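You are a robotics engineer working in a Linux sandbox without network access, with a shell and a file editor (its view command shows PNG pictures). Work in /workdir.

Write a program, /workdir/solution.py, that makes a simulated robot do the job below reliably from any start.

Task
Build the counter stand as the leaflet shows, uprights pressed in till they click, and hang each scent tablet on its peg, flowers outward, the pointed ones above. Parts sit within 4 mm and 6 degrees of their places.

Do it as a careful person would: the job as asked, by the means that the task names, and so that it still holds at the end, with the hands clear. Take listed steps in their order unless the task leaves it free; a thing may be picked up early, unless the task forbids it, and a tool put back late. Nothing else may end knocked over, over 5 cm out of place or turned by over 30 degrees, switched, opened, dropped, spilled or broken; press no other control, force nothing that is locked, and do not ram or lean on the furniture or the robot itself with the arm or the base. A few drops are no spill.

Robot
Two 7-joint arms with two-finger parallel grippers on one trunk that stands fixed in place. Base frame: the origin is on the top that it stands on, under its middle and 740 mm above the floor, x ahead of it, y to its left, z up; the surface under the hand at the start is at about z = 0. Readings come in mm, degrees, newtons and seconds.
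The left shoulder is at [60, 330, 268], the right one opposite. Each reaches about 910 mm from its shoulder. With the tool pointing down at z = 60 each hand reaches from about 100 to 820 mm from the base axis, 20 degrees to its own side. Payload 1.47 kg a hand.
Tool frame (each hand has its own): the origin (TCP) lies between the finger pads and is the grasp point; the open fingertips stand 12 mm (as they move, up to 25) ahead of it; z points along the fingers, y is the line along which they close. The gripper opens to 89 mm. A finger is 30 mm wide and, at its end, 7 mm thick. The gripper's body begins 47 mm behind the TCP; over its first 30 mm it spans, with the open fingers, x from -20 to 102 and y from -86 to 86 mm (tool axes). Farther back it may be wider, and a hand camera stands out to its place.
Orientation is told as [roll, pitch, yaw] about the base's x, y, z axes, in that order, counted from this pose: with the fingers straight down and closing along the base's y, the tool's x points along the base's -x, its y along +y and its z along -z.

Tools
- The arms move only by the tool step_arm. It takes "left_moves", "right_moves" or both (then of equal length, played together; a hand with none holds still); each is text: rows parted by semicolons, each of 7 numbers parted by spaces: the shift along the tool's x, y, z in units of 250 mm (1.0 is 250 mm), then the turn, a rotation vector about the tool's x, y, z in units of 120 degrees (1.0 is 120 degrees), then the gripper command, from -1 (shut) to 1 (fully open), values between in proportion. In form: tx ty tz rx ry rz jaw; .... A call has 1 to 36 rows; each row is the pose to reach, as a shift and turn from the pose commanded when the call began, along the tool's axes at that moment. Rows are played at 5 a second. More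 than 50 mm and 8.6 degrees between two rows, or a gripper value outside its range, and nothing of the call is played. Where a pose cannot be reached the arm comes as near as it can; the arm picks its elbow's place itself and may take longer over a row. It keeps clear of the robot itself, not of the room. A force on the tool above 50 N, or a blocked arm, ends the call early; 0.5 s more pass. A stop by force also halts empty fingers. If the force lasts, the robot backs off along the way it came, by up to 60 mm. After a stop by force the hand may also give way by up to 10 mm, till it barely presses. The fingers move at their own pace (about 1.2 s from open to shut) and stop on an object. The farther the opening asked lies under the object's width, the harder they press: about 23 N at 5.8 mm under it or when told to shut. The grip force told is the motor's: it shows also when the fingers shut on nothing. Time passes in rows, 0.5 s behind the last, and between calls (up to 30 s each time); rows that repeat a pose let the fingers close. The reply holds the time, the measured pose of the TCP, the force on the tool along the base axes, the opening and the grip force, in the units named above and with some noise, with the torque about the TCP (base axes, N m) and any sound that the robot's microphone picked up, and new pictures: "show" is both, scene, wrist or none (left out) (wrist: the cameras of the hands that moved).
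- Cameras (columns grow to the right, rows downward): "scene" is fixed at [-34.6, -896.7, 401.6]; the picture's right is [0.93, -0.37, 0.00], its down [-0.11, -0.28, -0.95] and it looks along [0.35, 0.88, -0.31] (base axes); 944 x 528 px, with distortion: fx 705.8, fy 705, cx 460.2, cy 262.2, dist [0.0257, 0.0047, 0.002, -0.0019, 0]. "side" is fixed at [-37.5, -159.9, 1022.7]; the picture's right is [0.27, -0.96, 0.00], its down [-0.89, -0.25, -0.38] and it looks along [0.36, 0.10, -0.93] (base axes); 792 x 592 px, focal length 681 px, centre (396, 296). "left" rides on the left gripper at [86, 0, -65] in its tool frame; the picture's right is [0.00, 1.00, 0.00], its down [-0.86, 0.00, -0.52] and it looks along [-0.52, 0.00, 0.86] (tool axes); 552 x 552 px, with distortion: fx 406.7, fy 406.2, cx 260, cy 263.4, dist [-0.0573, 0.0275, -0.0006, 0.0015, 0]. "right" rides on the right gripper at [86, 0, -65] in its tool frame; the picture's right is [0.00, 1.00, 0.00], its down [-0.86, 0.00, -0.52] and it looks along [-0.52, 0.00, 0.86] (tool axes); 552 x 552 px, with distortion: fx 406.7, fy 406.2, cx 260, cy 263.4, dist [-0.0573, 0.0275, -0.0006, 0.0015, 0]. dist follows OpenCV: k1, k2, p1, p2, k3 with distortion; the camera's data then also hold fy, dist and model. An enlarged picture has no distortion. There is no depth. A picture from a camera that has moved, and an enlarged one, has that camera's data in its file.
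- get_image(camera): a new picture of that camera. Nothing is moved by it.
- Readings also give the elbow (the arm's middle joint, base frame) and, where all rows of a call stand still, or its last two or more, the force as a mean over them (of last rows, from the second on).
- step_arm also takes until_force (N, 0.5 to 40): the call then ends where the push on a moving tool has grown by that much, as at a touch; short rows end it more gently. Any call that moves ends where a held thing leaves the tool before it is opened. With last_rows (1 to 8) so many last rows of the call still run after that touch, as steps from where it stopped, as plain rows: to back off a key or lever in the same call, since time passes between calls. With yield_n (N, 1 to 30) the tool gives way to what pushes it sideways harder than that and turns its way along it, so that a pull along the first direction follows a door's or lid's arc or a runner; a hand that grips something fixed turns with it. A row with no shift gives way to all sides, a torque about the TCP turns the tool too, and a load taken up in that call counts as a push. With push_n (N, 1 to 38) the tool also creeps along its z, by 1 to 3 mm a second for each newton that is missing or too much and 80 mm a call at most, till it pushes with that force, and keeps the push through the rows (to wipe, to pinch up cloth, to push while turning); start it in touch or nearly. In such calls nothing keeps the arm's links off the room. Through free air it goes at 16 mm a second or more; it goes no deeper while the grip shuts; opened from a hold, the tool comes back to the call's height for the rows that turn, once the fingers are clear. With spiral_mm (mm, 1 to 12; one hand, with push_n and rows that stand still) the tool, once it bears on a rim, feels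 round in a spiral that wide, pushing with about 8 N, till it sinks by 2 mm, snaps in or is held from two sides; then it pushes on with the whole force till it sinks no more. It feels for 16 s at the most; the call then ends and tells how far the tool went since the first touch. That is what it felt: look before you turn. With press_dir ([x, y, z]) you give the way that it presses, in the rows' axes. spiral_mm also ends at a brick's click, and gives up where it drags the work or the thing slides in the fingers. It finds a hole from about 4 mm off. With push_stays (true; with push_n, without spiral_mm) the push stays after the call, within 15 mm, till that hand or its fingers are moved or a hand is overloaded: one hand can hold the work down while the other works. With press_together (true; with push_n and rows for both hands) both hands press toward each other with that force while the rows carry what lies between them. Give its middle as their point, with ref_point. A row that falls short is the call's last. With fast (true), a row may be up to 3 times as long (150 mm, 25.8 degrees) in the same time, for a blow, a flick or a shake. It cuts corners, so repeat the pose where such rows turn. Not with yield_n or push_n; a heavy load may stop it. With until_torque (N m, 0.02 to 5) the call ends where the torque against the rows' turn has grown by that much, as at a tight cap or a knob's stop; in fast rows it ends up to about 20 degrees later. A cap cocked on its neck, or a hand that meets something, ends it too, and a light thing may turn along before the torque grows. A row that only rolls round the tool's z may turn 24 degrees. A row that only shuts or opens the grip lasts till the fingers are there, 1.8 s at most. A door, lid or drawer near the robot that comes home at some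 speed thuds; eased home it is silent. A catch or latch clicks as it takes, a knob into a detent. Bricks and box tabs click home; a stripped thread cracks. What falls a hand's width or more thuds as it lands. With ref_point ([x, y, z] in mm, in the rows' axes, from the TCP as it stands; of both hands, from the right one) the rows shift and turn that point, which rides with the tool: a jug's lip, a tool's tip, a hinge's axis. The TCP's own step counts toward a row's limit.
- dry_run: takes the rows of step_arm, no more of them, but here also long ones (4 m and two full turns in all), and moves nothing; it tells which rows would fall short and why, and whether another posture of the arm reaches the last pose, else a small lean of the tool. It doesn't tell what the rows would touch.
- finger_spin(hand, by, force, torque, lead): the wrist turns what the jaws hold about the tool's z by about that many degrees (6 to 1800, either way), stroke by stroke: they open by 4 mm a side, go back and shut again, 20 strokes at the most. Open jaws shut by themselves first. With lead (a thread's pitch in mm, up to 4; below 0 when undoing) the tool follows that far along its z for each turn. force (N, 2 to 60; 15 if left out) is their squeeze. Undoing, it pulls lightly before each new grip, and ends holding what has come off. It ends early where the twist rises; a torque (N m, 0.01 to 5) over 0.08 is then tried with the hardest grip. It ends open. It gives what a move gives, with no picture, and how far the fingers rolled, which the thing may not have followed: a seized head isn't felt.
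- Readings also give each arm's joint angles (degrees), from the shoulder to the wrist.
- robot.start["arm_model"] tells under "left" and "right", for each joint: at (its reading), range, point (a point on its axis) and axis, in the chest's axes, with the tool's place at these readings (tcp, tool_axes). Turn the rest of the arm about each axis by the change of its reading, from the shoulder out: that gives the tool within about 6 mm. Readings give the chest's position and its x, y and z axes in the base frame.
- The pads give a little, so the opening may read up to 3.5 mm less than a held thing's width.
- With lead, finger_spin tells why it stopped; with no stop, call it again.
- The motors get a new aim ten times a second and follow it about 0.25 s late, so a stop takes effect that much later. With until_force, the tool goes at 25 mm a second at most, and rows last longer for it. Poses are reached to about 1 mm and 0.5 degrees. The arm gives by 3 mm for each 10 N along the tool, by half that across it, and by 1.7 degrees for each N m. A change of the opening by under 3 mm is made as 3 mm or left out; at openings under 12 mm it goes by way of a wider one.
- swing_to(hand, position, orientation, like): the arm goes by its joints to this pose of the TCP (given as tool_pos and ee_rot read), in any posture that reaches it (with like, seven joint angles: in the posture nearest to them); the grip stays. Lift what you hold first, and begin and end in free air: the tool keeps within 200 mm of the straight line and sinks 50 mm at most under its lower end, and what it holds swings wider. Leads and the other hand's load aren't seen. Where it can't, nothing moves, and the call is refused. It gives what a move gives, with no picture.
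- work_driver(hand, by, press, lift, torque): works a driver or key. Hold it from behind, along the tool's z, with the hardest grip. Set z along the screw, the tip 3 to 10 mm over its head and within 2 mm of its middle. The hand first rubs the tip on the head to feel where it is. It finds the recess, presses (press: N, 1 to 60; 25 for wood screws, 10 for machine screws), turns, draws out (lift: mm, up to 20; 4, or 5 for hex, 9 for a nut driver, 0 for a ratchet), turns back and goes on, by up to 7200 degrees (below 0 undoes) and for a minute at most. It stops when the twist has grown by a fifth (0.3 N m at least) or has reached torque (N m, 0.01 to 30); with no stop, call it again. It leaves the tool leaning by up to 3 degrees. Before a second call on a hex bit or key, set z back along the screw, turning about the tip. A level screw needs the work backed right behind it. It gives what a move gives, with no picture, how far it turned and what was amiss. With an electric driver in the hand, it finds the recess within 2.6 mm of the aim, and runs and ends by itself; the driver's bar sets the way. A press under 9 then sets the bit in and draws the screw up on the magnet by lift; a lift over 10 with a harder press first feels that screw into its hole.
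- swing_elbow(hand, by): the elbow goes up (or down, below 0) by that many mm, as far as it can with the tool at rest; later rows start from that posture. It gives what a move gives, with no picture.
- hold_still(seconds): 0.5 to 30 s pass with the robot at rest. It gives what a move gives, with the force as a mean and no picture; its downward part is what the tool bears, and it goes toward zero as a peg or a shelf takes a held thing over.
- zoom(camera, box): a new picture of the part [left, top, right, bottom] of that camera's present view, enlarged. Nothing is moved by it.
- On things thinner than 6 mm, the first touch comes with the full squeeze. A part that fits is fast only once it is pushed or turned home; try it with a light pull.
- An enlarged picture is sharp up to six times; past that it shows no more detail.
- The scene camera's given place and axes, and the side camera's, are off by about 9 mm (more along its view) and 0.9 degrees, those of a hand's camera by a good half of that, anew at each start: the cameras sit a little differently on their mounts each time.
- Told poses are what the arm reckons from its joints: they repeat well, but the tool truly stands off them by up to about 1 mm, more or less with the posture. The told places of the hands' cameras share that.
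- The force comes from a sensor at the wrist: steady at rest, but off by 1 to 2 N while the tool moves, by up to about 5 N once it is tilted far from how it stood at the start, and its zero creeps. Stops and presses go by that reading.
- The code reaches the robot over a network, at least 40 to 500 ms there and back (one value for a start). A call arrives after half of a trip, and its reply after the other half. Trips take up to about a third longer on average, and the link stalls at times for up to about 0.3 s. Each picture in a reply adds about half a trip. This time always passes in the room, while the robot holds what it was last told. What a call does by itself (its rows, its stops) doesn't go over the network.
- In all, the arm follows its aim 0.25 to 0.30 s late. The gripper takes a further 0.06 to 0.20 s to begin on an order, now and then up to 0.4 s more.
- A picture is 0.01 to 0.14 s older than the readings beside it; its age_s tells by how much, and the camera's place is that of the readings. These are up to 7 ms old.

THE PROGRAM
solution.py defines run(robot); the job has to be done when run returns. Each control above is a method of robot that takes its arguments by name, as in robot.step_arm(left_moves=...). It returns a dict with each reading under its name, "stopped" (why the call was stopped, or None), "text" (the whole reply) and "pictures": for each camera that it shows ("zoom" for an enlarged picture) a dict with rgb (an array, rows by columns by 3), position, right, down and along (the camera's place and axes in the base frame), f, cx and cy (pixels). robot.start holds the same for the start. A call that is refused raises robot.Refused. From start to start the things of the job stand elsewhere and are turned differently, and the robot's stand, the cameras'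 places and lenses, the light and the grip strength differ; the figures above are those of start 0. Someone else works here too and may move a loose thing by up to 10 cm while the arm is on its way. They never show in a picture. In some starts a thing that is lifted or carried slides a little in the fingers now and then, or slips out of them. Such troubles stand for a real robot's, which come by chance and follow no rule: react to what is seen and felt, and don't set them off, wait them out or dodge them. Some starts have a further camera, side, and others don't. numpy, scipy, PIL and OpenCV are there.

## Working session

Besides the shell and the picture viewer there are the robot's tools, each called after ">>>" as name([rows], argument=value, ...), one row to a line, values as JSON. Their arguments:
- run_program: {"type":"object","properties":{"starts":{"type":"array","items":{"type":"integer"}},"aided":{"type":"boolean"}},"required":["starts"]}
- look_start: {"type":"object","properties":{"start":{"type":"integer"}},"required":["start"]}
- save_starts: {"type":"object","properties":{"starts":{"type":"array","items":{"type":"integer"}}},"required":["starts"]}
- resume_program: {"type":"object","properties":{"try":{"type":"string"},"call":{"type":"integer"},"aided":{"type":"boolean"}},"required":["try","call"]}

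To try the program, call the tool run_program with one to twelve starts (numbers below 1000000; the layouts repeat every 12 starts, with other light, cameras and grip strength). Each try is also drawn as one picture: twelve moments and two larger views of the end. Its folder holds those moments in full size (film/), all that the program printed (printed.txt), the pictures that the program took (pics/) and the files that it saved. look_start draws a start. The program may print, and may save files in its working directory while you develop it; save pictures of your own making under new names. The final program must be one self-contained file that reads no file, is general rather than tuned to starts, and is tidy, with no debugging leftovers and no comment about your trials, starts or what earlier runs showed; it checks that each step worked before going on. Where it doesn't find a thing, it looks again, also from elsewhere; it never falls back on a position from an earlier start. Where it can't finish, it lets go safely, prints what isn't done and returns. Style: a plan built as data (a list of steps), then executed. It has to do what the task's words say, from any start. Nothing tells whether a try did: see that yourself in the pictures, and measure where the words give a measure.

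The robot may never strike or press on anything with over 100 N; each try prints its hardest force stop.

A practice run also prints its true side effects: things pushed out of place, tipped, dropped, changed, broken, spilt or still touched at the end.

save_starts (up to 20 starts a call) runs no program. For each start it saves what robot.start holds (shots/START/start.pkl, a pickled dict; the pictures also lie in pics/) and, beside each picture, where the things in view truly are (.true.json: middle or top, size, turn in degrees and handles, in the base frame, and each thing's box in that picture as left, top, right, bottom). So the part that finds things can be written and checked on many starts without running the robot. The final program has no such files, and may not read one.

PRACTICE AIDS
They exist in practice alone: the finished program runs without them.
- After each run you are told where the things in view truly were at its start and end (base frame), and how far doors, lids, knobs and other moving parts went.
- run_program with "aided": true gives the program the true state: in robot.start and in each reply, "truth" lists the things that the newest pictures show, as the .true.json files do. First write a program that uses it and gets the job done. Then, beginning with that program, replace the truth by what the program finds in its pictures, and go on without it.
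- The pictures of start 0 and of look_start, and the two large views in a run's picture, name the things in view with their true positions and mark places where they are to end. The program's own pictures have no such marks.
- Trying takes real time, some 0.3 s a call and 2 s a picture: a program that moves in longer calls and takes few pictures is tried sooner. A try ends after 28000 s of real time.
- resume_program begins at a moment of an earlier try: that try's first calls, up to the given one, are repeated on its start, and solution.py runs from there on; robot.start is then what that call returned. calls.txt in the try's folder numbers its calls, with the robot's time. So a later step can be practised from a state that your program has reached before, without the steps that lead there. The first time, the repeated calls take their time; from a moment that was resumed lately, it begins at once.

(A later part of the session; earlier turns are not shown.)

```bash
cd /workdir; cat src/09_job.py; cat dev/hooks.py dev/build.sh dev/ed.py
```

```text
# ---------------------------------------------------------------- the job

ATTEMPTS = 12
OVERVIEW = ((280, 370, 25), (510, 340, 3), (480, 40, 0), (210, 50, 28))   # x, y on the arm's side, pitch
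BASE_FROM_FAR = ((0, 380, -40, -5), (0, 380, -90, 25), (0, 380, 90, 25), (0, 380, 40, -5))
BASE_FROM_NEAR = ((100, 230, 70, 0), (-100, 230, -70, 0))   # along the base, distance, yaw, pitch
GRIP_PLAY, SLIDE_PLAY = (0.8, 0.6, 0.8, 0.3, 0.5, 0.3), (6, 0.7, 8, 0.5, 8, 0.5)
SUPPORT_PLAY = (2, 2, 1, 0.2, 0.2, 0.5)
MATCHES = 0.6   # the score from which a support counts as seen where it was


def aimed(target, distance, yaw, pitch):
    """The tool's pose from which its camera has the target in the middle, clear of the fingers."""
    tool = turn(yaw * Z) @ tool_pose((0, 0, 0), (0, pitch, 0))
    return shifted(tool, target - carry(tool @ CAMERA_MOUNT, distance * unit((0, -0.1, 1))))


class Job:
    """The steps of the work, each of which checks its own result."""

    def __init__(self, robot):
        self.rig, self.scene = Rig(robot), Scene()
        self.planner = Planner(self.rig, self.scene)
        self.random, self.last_seen = self.rig.random, {}
        self.suits = None   # tells whether the part in hand could be mounted from a pose on the table
        self.tries = 0      # how often the part in hand has been brought to its seat

    # -- getting about

    def room(self, arm):
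        other = self.rig.other(arm)
        return Solids.join([self.scene.room(), TOP, other.solids(other.joints)])

    def park(self, arm):
        if not arm.resting:
            joints = np.array(PARKED, float)
            self.rig.travel(arm, joints, arm.chain(joints)[0][0], self.room(arm))
            arm.resting = True

    def go(self, arm, joints, pose):
        """Takes an arm to a posture, once the other one is out of the way."""
        self.park(self.rig.other(arm))
        arm.resting = False
        self.rig.travel(arm, joints, pose, self.room(arm))

    def working_arm(self):
        return min(self.rig.arms, key=lambda arm: arm.resting)

    def withdraw(self, arm):
        """Goes back into free air the way it came."""
        way, arm.way_out = arm.way_out[::-1], []
        if way:
            self.rig.glide(arm, *way, step=15.0)

    # -- looking

    def views_of(self, arm, sights):
        """Pictures of (target, distance, yaw, pitch), each from as near to that as the arm gets."""
        self.park(self.rig.other(arm))
        if not arm.held and arm.opening < FULL_OPENING:
            self.rig.set_fingers(arm, FULL_OPENING)
        views = []
        for target, distance, yaw, pitch in sights:
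            poses = [aimed(target, distance * far, yaw + more_yaw, pitch + more_pitch)
                     for far in (1, 1.2, 1.5) for more_yaw in (0, -20, 20) for more_pitch in (0, -12)]
            with contextlib.suppress(NoWay):
                self.go(arm, *self.planner.easiest_posture(arm, poses, self.room(arm)))
                views.append(self.rig.look(arm))
        return views

    def overview(self, arm, stray=0.0):
        side = np.sign(arm.shoulder[1])
        return self.views_of(arm, [((x, y * side, 0) + stray * self.random.normal(size=3) * (1, 1, 0), 540,
                                    stray * self.random.normal() / 2, pitch) for x, y, pitch in OVERVIEW])

    def calibrate_on_base(self, arm, views, sights):
        """Adds views of the base to the arm's views, and calibrates its camera on them."""
        base = self.scene.base
        views += self.views_of(arm, [(carry(base.pose, (x, 0, BASE_TOP)), *rest) for x, *rest in sights])
        pose = calibrate(arm.lens, base.shape, base.pose, views, self.scene.solids(base))
        base.pose = pose
        if pose is None:
            raise Setback("the base isn't where it was first seen")

    def update(self, views, wanted):
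        """Checks the loose things against new views, and searches them for what has gone."""
        scene, gone = self.scene, {}
        for thing in scene.things:
            if thing.pose is not None and not thing.placed:
                found = scene.refit(thing, thing.pose, views)
                if found.quality > SURE:
                    scene.put(thing, found.pose)
                elif found.share > 0.5:
                    gone[thing] = thing.pose
        if wanted.pose is None:
            gone[wanted] = None
        for thing in scene.find(list(gone), views):
            thing.pose = None if thing is wanted else gone[thing]

    def search(self, thing):
        """Looks for a thing about where it was last, and then all over the table."""
        arm, around, stray = self.working_arm(), self.last_seen[thing], self.random.normal() * 15
        views = self.views_of(arm, [(around, 380, yaw + stray, pitch) for yaw, pitch in ((-60, 5), (0, -8), (60, 5))])
        if isinstance(thing, Part) and norm(around - thing.centre(thing.goal)) < 30:
            found = self.scene.refit(thing, thing.goal, views, np.add(thing.slack, 1))
            if found.quality > SURE:
                return self.scene.put(thing, found.pose)
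        self.update(views, thing)
        for arm in (arm, self.rig.other(arm)):
            if thing.pose is None and not self.rig.other(arm).held:
                views = views[-4:] + self.overview(arm, 30)
                self.update(views, thing)
        if thing.pose is None:
            raise Setback(f"the {thing.name} is nowhere to be seen")

    def lose(self, thing, where, why):
        self.last_seen[thing], thing.pose, thing.placed = where, None, False
        raise Setback(why)

    def sight_part(self, arm, part):
        """Looks at the part that the arm is about to take, and notes where it is."""
        scene, view = self.scene, self.rig.look(arm)
        found = scene.refit(part, part.pose, [view])
        for twin in scene.parts:
            if twin.shape.colour == part.shape.colour and twin.pose is not None and not twin.placed \
                    and isinstance(twin, Tablet) and twin is not part:
                if fit(twin.shape, found.pose, [view], (1,) * 6, scene.hiding(part, part.pose)).score > found.score + 0.08:
                    part.pose, twin.pose = twin.pose, found.pose
                    raise Setback(f"it was mistaken for the {twin.name}")
        if found.quality < SURE:
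            self.lose(part, part.centre(part.pose), "it isn't where it was")
        scene.put(part, found.pose)

    def sight_support(self, part, views, load=Solids()):
        """The part's seat as these views show it."""
        base, pose = self.scene.base, self.scene.base.pose
        found = self.scene.refit(base, pose, views, SUPPORT_PLAY, load)
        if found.score > MATCHES:
            pose = found.pose
        elif found.share > 0.12 or part.support is base:
            self.lose(base, base.centre(pose), "the base isn't where it was")
        if (base.miss(pose, base.pose) > (2.5, 0.8)).any():
            self.scene.put(base, pose)
        if part.support is not base:
            pose, on_base = pose @ part.support.seat, found.score > MATCHES
            found = self.scene.refit(part.support, pose, views, SUPPORT_PLAY, load)
            if found.score > MATCHES:
                pose = found.pose
            elif found.share > 0.2 or not on_base:
                self.lose(base, base.centre(base.pose), f"the {part.support.name} isn't where it was")
        return pose @ part.seat

    def sight_grip(self, arm, view):
        """Notes how the held part sits in the fingers."""
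        part = arm.held
        still, slid = (fit(part.shape, view.tool @ arm.grip, [view], spread, pivot=view.tool)
                       for spread in (GRIP_PLAY, SLIDE_PLAY))
        found = slid if slid.score > still.score + 0.1 else still
        if found.quality < SURE:
            raise Setback("it can't be made out in the fingers")
        arm.grip = inv(view.tool) @ part.oriented(found.pose, [view], Solids())

    def check_seated(self, part, views):
        """Notes whether these views show the part in its seat."""
        goal = self.sight_support(part, views)
        found = self.scene.refit(part, goal, views, part.slack)
        if found.quality < SURE:
            self.lose(part, part.centre(goal), f"the {part.name} isn't to be seen in its place")
        miss = part.miss(found.pose, goal)
        part.placed = part.secure and (miss < part.tolerance).all()
        self.scene.put(part, part.goal if part.placed else found.pose)
        if not part.placed:
            raise Setback(f"the {part.name} is {miss[0]:.1f} mm and {miss[1]:.1f} degrees off" if part.secure else "it didn't click")

    # -- taking and leaving

    def take(self, part):
        rig = self.rig
        arm, grasp, way, self.suits = self.planner.choose(part)
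        planned = part.pose

        def way_as_seen():
            self.sight_part(arm, part)
            if (part.miss(part.pose, planned) > (6, 5)).any():
                raise Setback("it stands otherwise than was planned for")
            arm.aim = arm.tool
            return [part.pose @ inv(planned) @ pose for pose in way.poses[1:]]
        rig.set_fingers(arm, grasp.opening)
        self.go(arm, way.joints, way.poses[0])
        near = way_as_seen()[0]
        arm.way_out = [way.poses[0]]
        rig.move(arm, near)
        near, tool, *out, up = way_as_seen()
        arm.way_out.append(near)
        rig.ease(arm, near, tool)
        rig.set_fingers(arm, 0.0)
        if not -4 < arm.width - grasp.width < 2.5:
            rig.set_fingers(arm, grasp.opening)
            self.lose(part, part.centre(part.pose), "the fingers didn't close on it")
        if part.returnable and part.home is None and part.in_holder(part.pose):
            part.home = part.pose
        arm.held, arm.grip, arm.pinch, part.pose, self.tries = part, inv(grasp.tool), arm.width, None, 0
        arm.way_out = [up, out[-1]]
        rig.ease(arm, *out, force=25)
        rig.move(arm, up)
        arm.way_out = []

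    def let_go(self, arm, away):
        """Opens the fingers a little and leaves by the poses that follow the present one."""
        part, pose = arm.held, arm.tool @ arm.grip
        self.rig.set_fingers(arm, arm.pinch + part.release)
        arm.held, part.pose = None, pose
        arm.way_out = [arm.aim @ step for step in away[::-1]]
        self.withdraw(arm)

    def set_down(self, arm, way):
        """Stands the held part on the table or in its holder."""
        if way is None:
            raise Setback("there is no way to set it down")
        part, (hover, high, low, end, *away) = arm.held, way.poses
        self.go(arm, way.joints, hover)
        arm.way_out = [hover, high]
        self.rig.move(arm, high)
        self.rig.ease(arm, low)
        self.rig.glide(arm, shifted(end, -3 * Z), step=1.0, until_force=2.5)
        if not arm.holds() or arm.tool[2, 3] > end[2, 3] + 5:
            raise Setback("it couldn't be set down")
        self.let_go(arm, [inv(end) @ pose for pose in away])
        self.sight_part(arm, part)

    def seat(self, arm, way):
        """Brings the held part to its seat, by what the camera shows of both."""
        rig, part, (hover, *_, end, away, up) = self.rig, arm.held, way.poses
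        spin, views, self.tries = inv(part.goal) @ way.part_pose, [], self.tries + 1
        self.go(arm, way.joints, hover)
        arm.way_out = [hover]
        for offsets in (part.way_in[:2], part.way_in[1:2]):
            views.append(rig.look(arm))
            if not arm.holds():
                raise Setback("it isn't in the fingers")
            self.sight_grip(arm, views[-1])
            goal = self.sight_support(part, views[-1:], part.shape.solids.at(arm.tool @ arm.grip))
            arm.grip = arm.grip @ inv(spin)
            spin = np.eye(4)
            change = inv(end) @ part.tool_at(arm, goal, part.way_in[-1])
            if norm(change[:3, 3]) > 7 or norm(rotvec_of(change)) > 5:
                raise Setback("it sits otherwise than was planned for")
            arm.aim = arm.tool
            for offset in offsets:
                (rig.move if offset is part.way_in[0] else rig.ease)(arm, part.tool_at(arm, goal, offset))
                arm.way_out.append(arm.aim)
        part.insert(rig, arm, goal)
        if not arm.holds():
            raise Setback("it isn't in the fingers")
        self.let_go(arm, [inv(end) @ away, inv(end) @ up])
        self.check_seated(part, [rig.look(arm)])

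    def recover(self):
        """Brings the hands back into free air, and notes what has left the fingers."""
        for arm in self.rig.arms:
            if arm.held:
                self.rig.play(arm, [arm.aim] * 6)
                if not arm.holds():
                    print(f"the {arm.held.name} has slipped from the fingers")
                    self.last_seen[arm.held], arm.held = arm.tool[:3, 3] * (1, 1, 0), None
            self.withdraw(arm)

    # -- the steps

    def lift_hands(self):
        for arm in self.rig.arms:
            x, _, z = arm.aim[:3, 3]
            self.rig.move(arm, shifted(arm.aim, (min(0, 370 - x), 0, max(0, 390 - z))))

    def survey(self):
        """Finds the base, calibrates both cameras on it, and finds all the parts."""
        scene, views, stray = self.scene, [], 30 * (self.rig.arms[0].lens.table is not None)
        tall = [scene.leaflet, *(part for part in scene.parts if isinstance(part, Upright))]
        for arm in self.rig.arms:
            own = self.overview(arm, stray)
            arm.lens.table = table_colour(own)
            if scene.base.pose is None:
                scene.spot_base(own)
            if scene.base.pose is None:
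                raise Setback("the base wasn't found")
            self.calibrate_on_base(arm, own, BASE_FROM_FAR)
            scene.find([thing for thing in tall if thing.pose is None], views + own, fallen=False)
            self.calibrate_on_base(arm, own, BASE_FROM_NEAR)
            views += own
        views += self.views_of(arm, [((260, -300, 40), 330, yaw, 10) for yaw in (-50, 20)])
        missing = scene.find([scene.leaflet, *scene.parts], views)
        if missing:
            raise Setback("not found: " + ", ".join(thing.name for thing in missing))
        scene.surveyed = True

    def empty_hands(self, keep=None):
        for arm in self.rig.arms:
            if arm.held not in (None, keep):
                self.set_down(arm, self.planner.way_to_stopover(arm, arm.held, arm.grip, arm.pinch))

    def mount(self, part):
        """Takes the part and seats it, by way of the table if no one grasp does for both."""
        planner = self.planner
        for _ in range(4):
            if self.scene.base.pose is None:
                self.search(self.scene.base)
            self.empty_hands(keep=part)
            if self.working_arm().held is None:
                if part.pose is None:
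                    self.search(part)
                if part.secure and (part.miss(part.pose, part.goal) < part.tolerance).all():
                    part.placed = True
                    return None
                self.take(part)
            arm = self.working_arm()
            hold = arm, part, arm.grip, arm.pinch
            way = planner.way_to_seat(*hold)
            stopover = None if way and self.tries < 4 else planner.way_to_stopover(*hold, self.suits)
            if way and not stopover:
                return self.seat(arm, way)
            self.set_down(arm, stopover or planner.way_to_stopover(*hold))
        raise Setback("no grasp led to its place")

    def inspect(self):
        """Looks at the stand from the front, and mounts anew what has come off it since."""
        base, loose = self.scene.base, [part for part in self.scene.parts if isinstance(part, (Tablet, Sign))]
        for part in loose:
            if not part.placed:
                self.mount(part)
        if base.pose is None:
            self.search(base)
        views = self.views_of(self.working_arm(), [
            (carry(base.pose, (x, 0, 150)), 340, yaw_of(base.pose) + 90 + x / 3, -20) for x in (-50, 50)])
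        for part in loose:
            self.check_seated(part, views)

    def clear_hands(self):
        self.empty_hands()
        for arm in self.rig.arms:
            self.park(arm)

    def carry_out(self, step):
        """Does one step, taking it up again after each setback; tells whether it got done."""
        for arm in self.rig.arms:
            arm.barred = []
        for attempt in range(ATTEMPTS):
            self.planner.daring = 1.5 * max(attempt - 1, 0)
            try:
                self.recover()
                step.action(*step.arguments)
                return True
            except Setback as setback:
                print(f"{step.title}: {setback}")
        return False


@dataclass
class Step:
    title: str
    action: callable
    arguments: tuple = ()
    vital: bool = True   # whether the later steps build on it


def build_plan(job):
    return [Step("lift the hands", job.lift_hands),
            Step("find the parts", job.survey),
            *(Step(f"mount the {part.name}", job.mount, (part,), isinstance(part, (Upright, Rail)))
              for part in job.scene.parts),
            Step("look the stand over", job.inspect)]


def run(robot):
    job = Job(robot)
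    for step in build_plan(job):
        done = job.carry_out(step)
        if step.vital and not done:
            break
    job.carry_out(Step("take the hands away", job.clear_hands))
    if done:
        print("The stand is built and the tablets are hung.")
    else:
        missing = [part.name for part in job.scene.parts if not part.placed]
        print(f"Not done: {step.title}. Not in place: {', '.join(missing) or 'unknown'}.")


# ---- development only: logs every call
import pickle as _pickle, time as _time, traceback as _tb, builtins as _b
np.set_printoptions(suppress=True, precision=1, linewidth=220)
class _Spy:
    def __init__(s, robot):
        s._r = robot; s.start = robot.start; s.Refused = robot.Refused; s.log = []; s.last = robot.start; s.notes = []
        s.log.append(('start', {}, s._slim(robot.start)))
    def _slim(s, r):
        r = dict(r); r['pictures'] = {k: dict(p, rgb=cv2.imencode('.png', np.asarray(p['rgb'], np.uint8))[1]) for k, p in r.get('pictures', {}).items() if k not in ('scene', 'side')}
        return r
    def __getattr__(s, name):
        def call(**kw):
            try: r = getattr(s._r, name)(**kw)
            except s.Refused as e:
                s.log.append((name, kw, str(e))); raise
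            s.log.append((name, kw, s._slim(r))); s.last = {**s.last, **r}
            if name == 'swing_to':
                d = np.array(r[kw['hand'] + '_joint angles']) - kw['like']
                if np.abs(d).max() > 15: print('   swing off', np.array(kw['like']), d)
            return r
        return call
def print(*a): _b.print('[%d]' % (len(SPY.log) - 1), *[str(x)[:230] if 'Traceback' not in str(x) else x for x in a])
_run = run
def run(robot):
    global SPY
    SPY = _Spy(robot); t = _time.process_time()
    try: _run(SPY)
    except Exception: print(_tb.format_exc())
    print('robot time', SPY.last['time_s'], 'cpu', round(_time.process_time() - t))
    _pickle.dump(SPY.log, open('log.pkl', 'wb'))
cd /workdir; cat src/*.py dev/hooks.py > solution.py; python3 -m py_compile solution.py && python3 -m pyflakes solution.py 2>/dev/null | head
def sub(path, old, new, count=1):
    s=open(path).read(); assert old in s, (path, old[:70]); open(path,'w').write(s.replace(old,new,count))
def cut(path, a, b, new):
    s=open(path).read(); i=s.index(a); j=s.index(b,i) if b else len(s); open(path,'w').write(s[:i]+new+s[j:])
G,SH,V,SE,A,PA,SC,P,J=['/workdir/src/'+n+'.py' for n in '01_geometry 02_shapes 03_vision 04_search 05_arm 06_parts 07_scene 08_planning 09_job'.split()]
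```

```bash
cd /workdir; cat dev/lib.py dev/t16.py dev/t29.py dev/t51.py dev/cal.py dev/replay.py
```

```text
"""dev: loads the sources as one module"""
import glob,pickle,json,sys,time,os
exec(compile(''.join(open(f).read() for f in sorted(glob.glob('/workdir/src/*.py'))),'/workdir/tmp/all.py','exec'))
open('/workdir/tmp/all.py','w').write(''.join(open(f).read() for f in sorted(glob.glob('/workdir/src/*.py'))))
sys.path.insert(0,'/workdir/dev')
from mont import montage
np.set_printoptions(suppress=True,precision=2,linewidth=200)
def view_of(pic,lens,width=88.7):
    told=frame(pic['position'],pic['right'],pic['along'])
    return View(pic,lens,width)
def load_view(path,lens,width=88.7):
    pic=json.load(open(path+'.json')); pic['rgb']=cv2.imread(path+'.png')[...,::-1]
    return view_of(pic,lens,width)
def overlay(view,fits,scale=2,crop=False):
    im=cv2.resize(view.smooth.astype(np.uint8)[...,::-1],None,fx=scale,fy=scale,interpolation=cv2.INTER_CUBIC); P=[]
    for f in fits:
        for e,off,clear in f.matches:
            if e.view is not view: continue
            for p,o,c in zip(e.pixels,off,clear):
                q=((p+.5)*scale-.5); P.append(q)
                cv2.circle(im,tuple((q*8).astype(int)),8,(0,255,0) if abs(o)<.8 and c>.5 else (0,255,255) if abs(o)<1.6 and c>.5 else (0,0,255),-1,cv2.LINE_AA,3)
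    if crop and P:
        lo=np.maximum(np.min(P,0)-25,0).astype(int); hi=(np.max(P,0)+25).astype(int); im=im[lo[1]:hi[1],lo[0]:hi[0]]
    return im
def desc(p): return '%s yaw %.2f tilt %.2f'%(p[:3,3],yaw_of(p),angle_between(p[:3,2],Z))
def load_run(d):
    L=pickle.load(open(glob.glob(f'/workdir/runs/{d}*/log.pkl')[0],'rb'))
    for n,kw,r in L:
        if isinstance(r,dict):
            for p in r['pictures'].values(): p['rgb']=cv2.imdecode(p['rgb'],1)
    return L
def load_survey(d):
    L=load_run(d); tags,truth=pickle.load(open(glob.glob(f'/workdir/runs/{d}*/tags.pkl')[0],'rb'))
    lens={h:Lens() for h in HANDS}; V=[]
    for i,tag in tags:
        (h,p),=L[i][2]['pictures'].items(); v=View(p,lens[h],88.7); v.tag,v.hand=tag,h; V.append(v)
    return V,lens,truth
def bgr(v): return v.smooth.astype(np.uint8)[...,::-1].copy()
SURVEYS=sorted(d.split('/')[-1] for d in glob.glob('/workdir/runs/00[89]_*'))
def truth_things(truth):
    """name -> list of poses (foot frames)"""
    out={}
    for t in truth:
        n=t['name']; p=placed(*t['centre'][:2],t['foot_top_z'][0],t['yaw'])
        if 'rail' in n: p=p@move_by(0,13,0)
        if not any(norm(p[:3,3]-q[:3,3])<5 for q in out.get(n,[])): out.setdefault(n,[]).append(p)
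    return out
RACK=[('yellow',0),('purple',1),('pink',1),('green',0),('yellow',1),('pink',0),('blue',0),('green',1)]
def true_parts(truth):
    T=truth_things(truth); out=[]
    tabs=T['arched scent tablet']+T['pointed scent tablet']; R=inv(tabs[0])
    tabs.sort(key=lambda p:(round((R@p)[1,3]/53),(R@p)[0,3]))
    out+=[(f'{c} {"pointed" if k else "arched"}',tablet_shape(k,c),p) for (c,k),p in zip(RACK,tabs)]
    out+=[('base',base_shape(),T['marble stand base'][0]),('sign',sign_shape(),T['header sign'][0]),('plain',rail_shape(False),T['plain peg rail'][0]),('slotted',rail_shape(True),T['slotted peg rail'][0])]
    out+=[(n,upright_shape(l),p) for n,l in(('short',114),('tall',198)) for p in T[n+' upright']]
    return out
LENSES=pickle.load(open('/workdir/tmp/lenses.pkl','rb'))
def looks(d,ks=None):
    """(call, record, view, scene, truth) for each recorded look"""
    d=glob.glob(f'/workdir/runs/{d}*')[0]; L=pickle.load(open(d+'/log.pkl','rb')); rec=pickle.load(open(d+'/rec.pkl','rb'))
    for k,r in rec.items():
        if ks is not None and k not in ks: continue
        p=L[k][2]['pictures'][r['arm']]; lens=Lens(); lens.error,lens.table=LENSES.get((d.split('/')[-1],r['arm']),r['error']),r['table']
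        v=View(dict(p,rgb=cv2.imdecode(p['rgb'],1)),lens,r['width']); S=Scene(); S.surveyed=r['surveyed']
        for t in S.things: t.pose,t.placed=r['things'][t.name]
        S.by={t.name:t for t in S.things}
        yield k,r,v,S,L[k][2].get('truth',[])
# offline planner check on true layouts
from lib import *
class R: pass
def true_scene(truth):
    S=Scene(); P=true_parts(truth); S.surveyed=True
    S.base.pose=[q for n,_,q in P if n=='base'][0]; used=set()
    for p in S.parts:
        k=next(k for k,(n,_,q) in enumerate(P) if k not in used and all(w in p.name for w in n.split()))
        used.add(k); q=P[k][2]
        S.put(p,q)
    return S
if __name__=='__main__':
  for d in [SURVEYS[int(a)] for a in sys.argv[1:]]:
    L=load_run(d); _,truth=pickle.load(open(glob.glob(f'/workdir/runs/{d}*/tags.pkl')[0],'rb'))
    r=R(); r.start=L[0][2]; job=Job(r); S=job.scene=job.planner.scene=true_scene(truth)
    T=truth_things(truth); lf=[t for t in truth if 'leaflet' in t['name'] or 'COUNTER' in t['name']]
    S.leaflet.pose=pickle.load(open('tmp/leaflets.pkl','rb'))[d]
    for arm in job.rig.arms:
        arm.joints=np.array(PARKED,float); arm.resting=True
    out=d+': '
    for p in S.parts:
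        t=time.time()
        try:
            arm,g,w,_=job.planner.choose(p)
            for a in job.rig.arms: a.resting=a is not arm
            arm.joints=w.joints
            w2=job.planner.way_to_seat(arm,p,inv(g.tool),g.width)
            out+='%s%d%s%s%s%s; '%(arm.name[0],p.grasps.index(g),'' if w2 else ' STOP',''.join(' h%d'%h for x in(w,w2) if x and (h:=x.poses[0][2,3]-x.poses[1][2,3])<100),''.join(' q%d'%h for x in(w,w2) if x and abs(h:=x.joints[2])>35),' %.0fs'%(time.time()-t) if time.time()-t>3 else '')
        except Setback as e: out+='NONE(%s) %.0fs; '%(p.name,time.time()-t)
        p.placed=True; S.put(p,p.goal)
    print(out,flush=True)
from t16 import *
def setup(d):
    L=load_run(d); _,truth=pickle.load(open(glob.glob(f'/workdir/runs/{d}*/tags.pkl')[0],'rb'))
    r=R(); r.start=L[0][2]; job=Job(r); S=job.scene=job.planner.scene=true_scene(truth)
    S.leaflet.pose=pickle.load(open('tmp/leaflets.pkl','rb'))[d]
    for arm in job.rig.arms:
        arm.joints=np.array(PARKED,float); arm.resting=True
    return job,S
if __name__=='__main__':
  for d in SURVEYS:
    job,S=setup(d); sg=S.parts[-1]; tabs=S.parts[6:14]
    print(d,'sign',sg.pose[:2,3].round(),round(yaw_of(sg.pose)),'r',round(norm(sg.pose[:2,3]-(60,330))),'base',S.base.pose[:2,3].round(),round(yaw_of(S.base.pose)),'rack yaw',round(yaw_of(tabs[0].pose)),'r',[round(norm(t.pose[:2,3]-(60,-330))) for t in tabs])
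from t31 import *
def job_at(run,k):
    d=glob.glob(f'/workdir/runs/{run}*')[0]; rec=pickle.load(open(d+'/rec.pkl','rb')); k=max(j for j in rec if j<=k)
    r=R(); r.start=pickle.load(open(d+'/log.pkl','rb'))[0][2]; job=Job(r); S=job.scene; S.surveyed=True
    first=next(v for v in rec.values() if v['surveyed'])
    for t in S.things: S.put(t,first['things'][t.name][0])
    for t in S.things: t.pose,t.placed=rec[k]['things'][t.name]
    for arm in job.rig.arms: arm.joints=np.array(PARKED,float); arm.resting=True
    S.by={t.name:t for t in S.things}
    return job,S
if __name__=='__main__':
    job,S=job_at(sys.argv[1],int(sys.argv[2])); p=S.parts[int(sys.argv[3])]; print(p.name,desc(p.pose)); diag(job,S,p)
from lib import *
def cams():
    D=pickle.load(open('/workdir/tmp/surveys.pkl','rb'))
    for d,(pics,truth) in D.items():
        for h in HANDS:
            if len(pics[h])<8: continue
            lens=Lens(); V=[View(dict(p,rgb=cv2.imdecode(p['rgb'],1)),lens,w) for p,w in pics[h][:12 if h=='right' else 10]]
            lens.table=table_colour(V[:4]); yield d,h,lens,V,truth
"""dev: replays a try with its own solution.py; records what the fits were given"""
import pickle,glob,sys,types,cv2,numpy as np
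class Done(BaseException): pass
def replay(d,patch=None,until=None,quiet=True):
    d=glob.glob(f'/workdir/runs/{d}*')[0]; L=pickle.load(open(d+'/log.pkl','rb'))
    src=open(d+'/solution.py').read().split('# ---- development only')[0]
    M=types.ModuleType('old'); sys.modules['old']=M; exec(compile(src,d+'/solution.py','exec'),M.__dict__)
    class Robot:
        class Refused(Exception): pass
        def __init__(s): s.k=0; s.start=s.dec(L[0][2])
        def dec(s,r): return dict(r,pictures={k:dict(p,rgb=cv2.imdecode(p['rgb'],1)) for k,p in r['pictures'].items()})
        def __getattr__(s,name):
            def call(**kw):
                s.k+=1
                if s.k>=len(L) or (until and s.k>until): raise Done
                n,k,r=L[s.k]
                if n!=name or set(k)!=set(kw): print('DIVERGED at',s.k,n,name); raise Done
                if isinstance(r,str): raise s.Refused(r)
                return s.dec(r)
            return call
    R=Robot(); M.R=R; M.L=L
    init=M.Job.__init__
    def keep(job,robot): M.job=job; init(job,robot)
    M.Job.__init__=keep
    if quiet: M.print=lambda *a:None
    if patch: patch(M)
    try: M.run(R)
    except Done: pass
    return M
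def record(d):
    """saves, for each look after the survey, the state before it"""
    rec={}
    def patch(M):
        look=M.Rig.look
        def spy(rig,arm):
            v=look(rig,arm); S=M.job.scene
            rec[M.R.k]=dict(arm=arm.name,width=arm.width,error=arm.lens.error.copy(),table=arm.lens.table,held=arm.held and arm.held.name,grip=arm.grip,
                things={t.name:(t.pose,t.placed) for t in S.things},surveyed=S.surveyed,caller=sys._getframe(1).f_code.co_name,tool=arm.tool,
                part=getattr(sys._getframe(1).f_locals.get('part'),'name',None))
            return v
        M.Rig.look=spy
    M=replay(d,patch); pickle.dump(rec,open(glob.glob(f'/workdir/runs/{d}*')[0]+'/rec.pkl','wb')); print(d,len(rec),'looks, last call',M.R.k)
if __name__=='__main__':
    for d in sys.argv[1:]: record(d)
```

```bash
cd /workdir; grep -h -i "slipped" runs/*/printed.txt | head -20; grep -l -i "slipped" runs/*/printed.txt; cut -c1-170 runs/016_start114/printed.txt | head -70; cat dev/calls.py dev/t31.py
```

```text
[153] the plain rail has slipped from the fingers
[869] the pink arched tablet has slipped from the fingers
[983] the yellow arched tablet has slipped from the fingers
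runs/011_start96/printed.txt
runs/016_start114/printed.txt
[4]    swing off [-104.7    2.6   40.8   89.8   -5.4   88.5   30.8] [ 20.2  -0.5 -21.    0.    1.1  -0.1  -0.8]
[55] find the parts: not found: leaflet
[109] find the parts: not found: leaflet
[165] find the parts: not found: leaflet
[219] find the parts: not found: leaflet
[275] find the parts: not found: leaflet
[336]    swing off [-156.7  -82.9    5.1  123.1    8.3  141.5   10.3] [ 56.1   6.    2.7   3.    3.9 -10.5  58.8]
[337] find the parts: not found: leaflet
[394] find the parts: not found: leaflet
[449] find the parts: not found: leaflet
[509] find the parts: not found: leaflet
[570] find the parts: not found: leaflet
[630] find the parts: not found: leaflet
[812] mount the slotted rail: the base isn't where it was
[825] mount the slotted rail: the base isn't where it was
[838] mount the slotted rail: the base isn't where it was
[868] mount the pink arched tablet: a swing was stopped: stopped (right hand): the held thing left the tool; the commanded pose is now the measured one
[869] the pink arched tablet has slipped from the fingers
[876] mount the pink arched tablet: no grasp was found that leads to its place
[876] mount the pink arched tablet: no grasp was found that leads to its place
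[876] mount the pink arched tablet: no grasp was found that leads to its place
[876] mount the pink arched tablet: no grasp was found that leads to its place
[876] mount the pink arched tablet: no grasp was found that leads to its place
[876] mount the pink arched tablet: no grasp was found that leads to its place
[876] mount the pink arched tablet: no grasp was found that leads to its place
[876] mount the pink arched tablet: no grasp was found that leads to its place
[876] mount the pink arched tablet: no grasp was found that leads to its place
[876] mount the pink arched tablet: no grasp was found that leads to its place
[876] mount the pink arched tablet: no grasp was found that leads to its place
[894] mount the yellow arched tablet: it couldn't be set down
[900] mount the yellow arched tablet: it couldn't be set down
[906] mount the yellow arched tablet: it couldn't be set down
[912] mount the yellow arched tablet: it couldn't be set down
[918] mount the yellow arched tablet: it couldn't be set down
[929] mount the yellow arched tablet: it couldn't be set down
[935] mount the yellow arched tablet: it couldn't be set down
[942] mount the yellow arched tablet: it couldn't be set down
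[948] mount the yellow arched tablet: the hand met something on its way
[954] mount the yellow arched tablet: the hand met something on its way
[959] mount the yellow arched tablet: the hand met something on its way
[966] mount the yellow arched tablet: the hand met something on its way
[974] mount the blue arched tablet: the hand met something on its way
[979] mount the blue arched tablet: the hand met something on its way
[982]    swing off [  11.   -47.7   -0.   162.9   29.2   87.3 -131.4] [ 61.    5.3 -33.3 -12.9 -29.5   9.4  -9.8]
[982] mount the blue arched tablet: a swing was stopped: stopped (right hand): the held thing left the tool; the commanded pose is now the measured one
[983] the yellow arched tablet has slipped from the fingers
[1007] mount the green arched tablet: it stands otherwise than was planned for
[1026]    swing off [-105.8    1.5   49.3   99.5   -1.6   84.4   60. ] [ 15.   -0.4 -15.3  -0.    0.4  -0.   -0.2]
[1094]    swing off [-105.1    3.6   49.7   96.6   -2.1   87.4   60.7] [ 17.   -0.6 -17.9  -0.3   1.2   0.3  -0.9]
[1131] mount the green pointed tablet: it stands otherwise than was planned for
[1147] mount the green pointed tablet: it sits otherwise than was planned for
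[1160]    swing off [-105.2    2.8   49.5   96.8   -1.2   85.9   60.4] [ 15.3  -0.6 -16.   -0.1   0.8   0.1  -0.7]
[1163]    swing off [-31.8   0.9  31.7  46.7 -14.8  88.    9.2] [-15.8   0.3  16.6  -0.   -0.7   0.1   0.4]
[1216] mount the pink pointed tablet: it can't be made out in the fingers
[1223] mount the pink pointed tablet: it can't be made out in the fingers
[1230] mount the pink pointed tablet: it can't be made out in the fingers
[1271] mount the yellow pointed tablet: it stands otherwise than was planned for
[1283] mount the yellow pointed tablet: it sits otherwise than was planned for
[1306] mount the yellow pointed tablet: it can't be made out in the fingers
[1313] mount the yellow pointed tablet: it can't be made out in the fingers
[1320] mount the yellow pointed tablet: it can't be made out in the fingers
[1327] mount the yellow pointed tablet: it can't be made out in the fingers
[1350] mount the yellow pointed tablet: it can't be made out in the fingers
[1357] mount the yellow pointed tablet: it can't be made out in the fingers
[1389] mount the yellow pointed tablet: it can't be made out in the fingers
[1414] mount the yellow pointed tablet: it sits otherwise than was planned for
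[1427] mount the yellow pointed tablet: no clear way was found for the arm
[1463] mount the header sign: it can't be made out in the fingers
[1470] mount the header sign: it can't be made out in the fingers
[1483] look the stand over: no grasp was found that leads to its place
from lib import *
def show(L,a,b):
    for i in range(a,min(b+1,len(L))):
        n,kw,r=L[i]
        h=kw.get('hand') or ('left' if 'left_moves' in kw else 'right')
        opt={k:v for k,v in kw.items() if k not in('hand','left_moves','right_moves','position','orientation','like','press_dir')}
        s='%d %s %s %s'%(i,n[:5],h[0],opt or '')
        if n=='swing_to': s+=' to %s %s like %s'%tuple(np.round(kw[k]).astype(int) for k in('position','orientation','like'))
        else: rows=kw[h+'_moves'].split(';'); s+=' %d rows to %s'%(len(rows),(np.array(rows[-1].split(),float)*(250,250,250,120,120,120,1)).round(1))
        if isinstance(r,str): print(s,'REFUSED',r[:150]); continue
        s+=' -> %s %s w%.1f F%s'%(np.array(r[h+'_tool_pos']),np.round(r[h+'_ee_rot']).astype(int),r[h+'_grip_width'],np.round(r[h+'_contact_force']).astype(int))
        if n=='swing_to': s+=' q%s'%np.round(r[h+'_joint angles']).astype(int)
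        print(s,r.get('heard') or '',(r['stopped'] or '')[:90])
if __name__=='__main__':
    L=pickle.load(open(glob.glob(f'/workdir/runs/{sys.argv[1]}*/log.pkl')[0],'rb'))
    for a in sys.argv[2:]: show(L,*map(int,a.split('-')))
from t29 import *
import lib
def why_line(arm,poses,room):
    way=through(poses); P=arm.postures(way[0])
    if not len(P): return 'noIK0'
    paths=arm.follow(P,way)
    if not paths: return 'nofollow'
    return 'room%.0f self%.0f'%max(((min(arm.gaps(p,room)),min(arm.gaps(p[::3],Solids(),HAND_BALLS))) for p in paths),key=lambda g:min(g))
def diag(job,S,part):
    pl=job.planner
    for arm in job.rig.arms:
        room=pl.room(arm,part)
        for k,g in enumerate(part.grasps):
            grip=inv(g.tool); tool=part.pose@g.tool; near=backed_off(part,grip,tool)
            g1=hand_gap(arm.hand(g.opening),[near,tool],Solids.join([room,part.shape.solids.at(part.pose)]))
            a='gap%.0f'%g1 if g1<1 else why_line(arm,[near,tool,shifted(tool,35*Z),shifted(tool,60*Z)],room)
            goal=part.goal; poses=[shifted(goal@inv(grip),goal[:3,:3]@o) for o in part.way_in]; away=backed_off(part,grip,poses[-1])
            g2=min(hand_gap(arm.hand(g.width+part.release),[away,poses[-1]],Solids.join([room,part.shape.solids.at(goal)]))+1,hand_gap(arm.hand(g.width),poses,room))
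            b='gap%.0f'%g2 if g2<1 else why_line(arm,poses+[away],room)
            print(arm.name[0],k,'take',a,bool(pl.way_to_take(arm,part,part.pose,g)),'| seat',b,bool(pl.way_to_seat(arm,part,grip,g.width)))
if __name__=='__main__':
    job,S=setup(SURVEYS[int(sys.argv[1])]); n=int(sys.argv[2])
    for p in S.parts[:n]: p.placed=True; S.put(p,p.goal)
    print(S.parts[n].name,desc(S.parts[n].pose),desc(S.parts[n].goal)); diag(job,S,S.parts[n])
```

```bash
cd /workdir; export OMP_NUM_THREADS=1; python3 dev/calls.py 016_start114 334-337 858-876 | cut -c1-220; python3 dev/calls.py 011_start96 146-153 | cut -c1-220
```

```text
334 swing r  to [ 139 -280  409] [-21  33 -18] like [  15  -39    5  122    4  136 -149] -> [ 138.9 -279.6  409.4] [-21  33 -18] w88.8 F[ 0  0 -2] q[  18  -39    3  122    4  136 -148]  
335 swing r  to [  71 -447  503] [-13 -24  48] like [-148  -43    7  104   22  143    7] -> [  71.2 -447.1  503.4] [-13 -24  47] w88.8 F[-1  0 -1] q[-145  -42    6  104   22  143   10]  
336 swing r  to [ 128 -348  417] [ 0 -2 20] like [-157  -83    5  123    8  141   10] -> [ 128.6 -347.8  417.1] [ 0 -2 20] w88.8 F[-1  0 -1] q[-101  -77    8  126   12  131   69]  
337 step_ r {'show': 'wrist'} 1 rows to [0. 0. 0. 0. 0. 0. 1.] -> [ 128.6 -347.9  417.4] [ 0 -2 20] w88.8 F[-1  0 -1]  
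858 step_ r {'show': 'wrist'} 1 rows to [ 0.   0.   0.   0.   0.   0.  -0.2] -> [ 366.  -131.4  354.9] [ 0 -1 98] w34.4 F[-1  1 -1]  
859 step_ r  2 rows to [0.  0.  0.  0.  0.  0.  0.2] -> [ 366.  -131.4  354.9] [ 0 -1 98] w53.2 F[-1  0 -1]  
860 swing r  to [ 282 -449  213] [ 0  0 -6] like [-28 -45   0 157   0  69 158] -> [ 281.5 -448.5  212.3] [ 0  0 -6] w53.2 F[-1  0 -1] q[-29 -46   0 157   0  69 157]  
861 step_ r {'show': 'wrist'} 1 rows to [0.  0.  0.  0.  0.  0.  0.2] -> [ 281.6 -448.5  212.4] [ 0  0 -6] w53.2 F[-1  0 -1]  
862 step_ r  5 rows to [ -0.6  -1.1 109.8  -0.2   0.    0.8   0.2] -> [ 281.8 -450.   102.9] [ 0  0 -7] w53.2 F[-1  1 -1]  
863 step_ r {'show': 'wrist'} 1 rows to [0.  0.  0.  0.  0.  0.  0.2] -> [ 282.1 -449.8  103.2] [ 0  0 -7] w53.2 F[-1  1 -1]  
864 step_ r {'until_force': 8.0} 12 rows to [-0.4 -0.2 54.9  0.1  0.3  0.6  0.2] -> [ 282.8 -450.1   47.4] [ 0  0 -7] w53.2 F[-1  0 -1]  
865 step_ r  2 rows to [ 0.  0.  0.  0.  0.  0. -1.] -> [ 282.8 -450.1   47.6] [ 0  0 -7] w41.6 F[-1  0  0]  
866 step_ r {'until_force': 25} 7 rows to [  0.  -0. -35.   0.   0.   0.  -1.] -> [ 283.  -449.9   83. ] [ 0  0 -7] w41.6 F[-1  1 -2]  
867 step_ r  5 rows to [   0.1   -0.1 -110.     0.     0.     0.    -1. ] -> [ 282.8 -450.1  193.2] [ 0  0 -7] w41.6 F[-1  0 -2]  
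868 swing r  to [480 -60 202] [  0   0 -45] like [  33    7    0  113    0   60 -102] -> [481.1 -63.2 201.4] [  0   0 -47] w10.0 F[-1  1 -1] q[  30    7    3  113    0   60 -101] thud stopped (right hand): the held thing
869 step_ r  6 rows to [ 0.  0.  0.  0.  0.  0. -1.] -> [480.8 -63.2 201.3] [  0   0 -47] w0.0 F[-1  0 -1]  
870 step_ r  2 rows to [0. 0. 0. 0. 0. 0. 1.] -> [480.8 -63.2 201.2] [  0   0 -47] w88.8 F[-1  0 -1]  
871 swing r  to [447 -23 284] [  0   5 -50] like [ 36   3   0 104   5  73 -95] -> [447.1 -22.7 283.7] [  0   5 -50] w88.8 F[-1  0 -1] q[ 31   4   5 104   5  73 -95]  
872 step_ r {'show': 'wrist'} 1 rows to [0. 0. 0. 0. 0. 0. 1.] -> [447.  -22.4 283.9] [  0   5 -50] w88.8 F[-1  0 -1]  
873 swing r  to [367 -83 265] [ 0 -8 10] like [  41  -21    0  134   -5   61 -147] -> [366.9 -82.8 264.8] [ 0 -8 10] w88.8 F[ 0  0 -1] q[  41  -21    0  134   -5   61 -147]  
874 step_ r {'show': 'wrist'} 1 rows to [0. 0. 0. 0. 0. 0. 1.] -> [366.9 -82.8 264.7] [ 0 -8 10] w88.8 F[ 0  1 -1]  
875 swing r  to [ 463 -113  284] [ 0  5 70] like [ 30  -1   0 108  -3  77 141] -> [ 463.  -112.8  283.3] [ 0  5 70] w88.8 F[-1  1 -1] q[ 21  -1   8 108  -3  76 141]  
876 step_ r {'show': 'wrist'} 1 rows to [0. 0. 0. 0. 0. 0. 1.] -> [ 462.9 -112.7  283.4] [ 0  5 70] w88.8 F[-1  1 -1]  
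146 step_ l {'show': 'wrist'} 1 rows to [ 0.   0.   0.   0.   0.   0.  -0.1] -> [158.3  -8.6 168.7] [  0   0 100] w39.6 F[0 0 0]  
147 step_ l  5 rows to [  2.    0.4 109.9   0.1   0.1   0.   -0.1] -> [158.4 -10.7  58.7] [  0   0 100] w39.6 F[-1  0  0]  
148 step_ l {'show': 'wrist'} 1 rows to [ 0.   0.   0.   0.   0.   0.  -0.1] -> [158.4  -9.9  58.7] [  0   0 100] w39.6 F[-1  0  0]  
149 step_ l {'until_force': 8.0} 7 rows to [-0.8  0.6 29.3  0.1  0.2 -0.  -0.1] -> [157.3  -9.8  29.5] [  0   0 100] w39.6 F[0 0 0]  
150 step_ l  2 rows to [ 0.  0.  0.  0.  0.  0. -1.] -> [157.2  -9.7  29.7] [  0   0 100] w18.0 F[0 0 2]  
151 step_ l {'until_force': 25} 8 rows to [ -0.  -0. -35.   0.   0.   0.  -1.] -> [157.3  -9.4  64.7] [  0   0 100] w18.0 F[ 0  0 -1]  
152 step_ l  5 rows to [  -0.1   -0.  -110.     0.     0.     0.    -1. ] -> [156.9  -8.8 173.1] [  0   0 100] w0.0 F[0 0 0] thud stopped in row 5 (left hand): the held thing left the tool; the commanded pose is now the 
153 step_ l  6 rows to [ 0.  0.  0.  0.  0.  0. -1.] -> [157.   -9.2 172.9] [  0   0 100] w0.0 F[0 0 0]  
```

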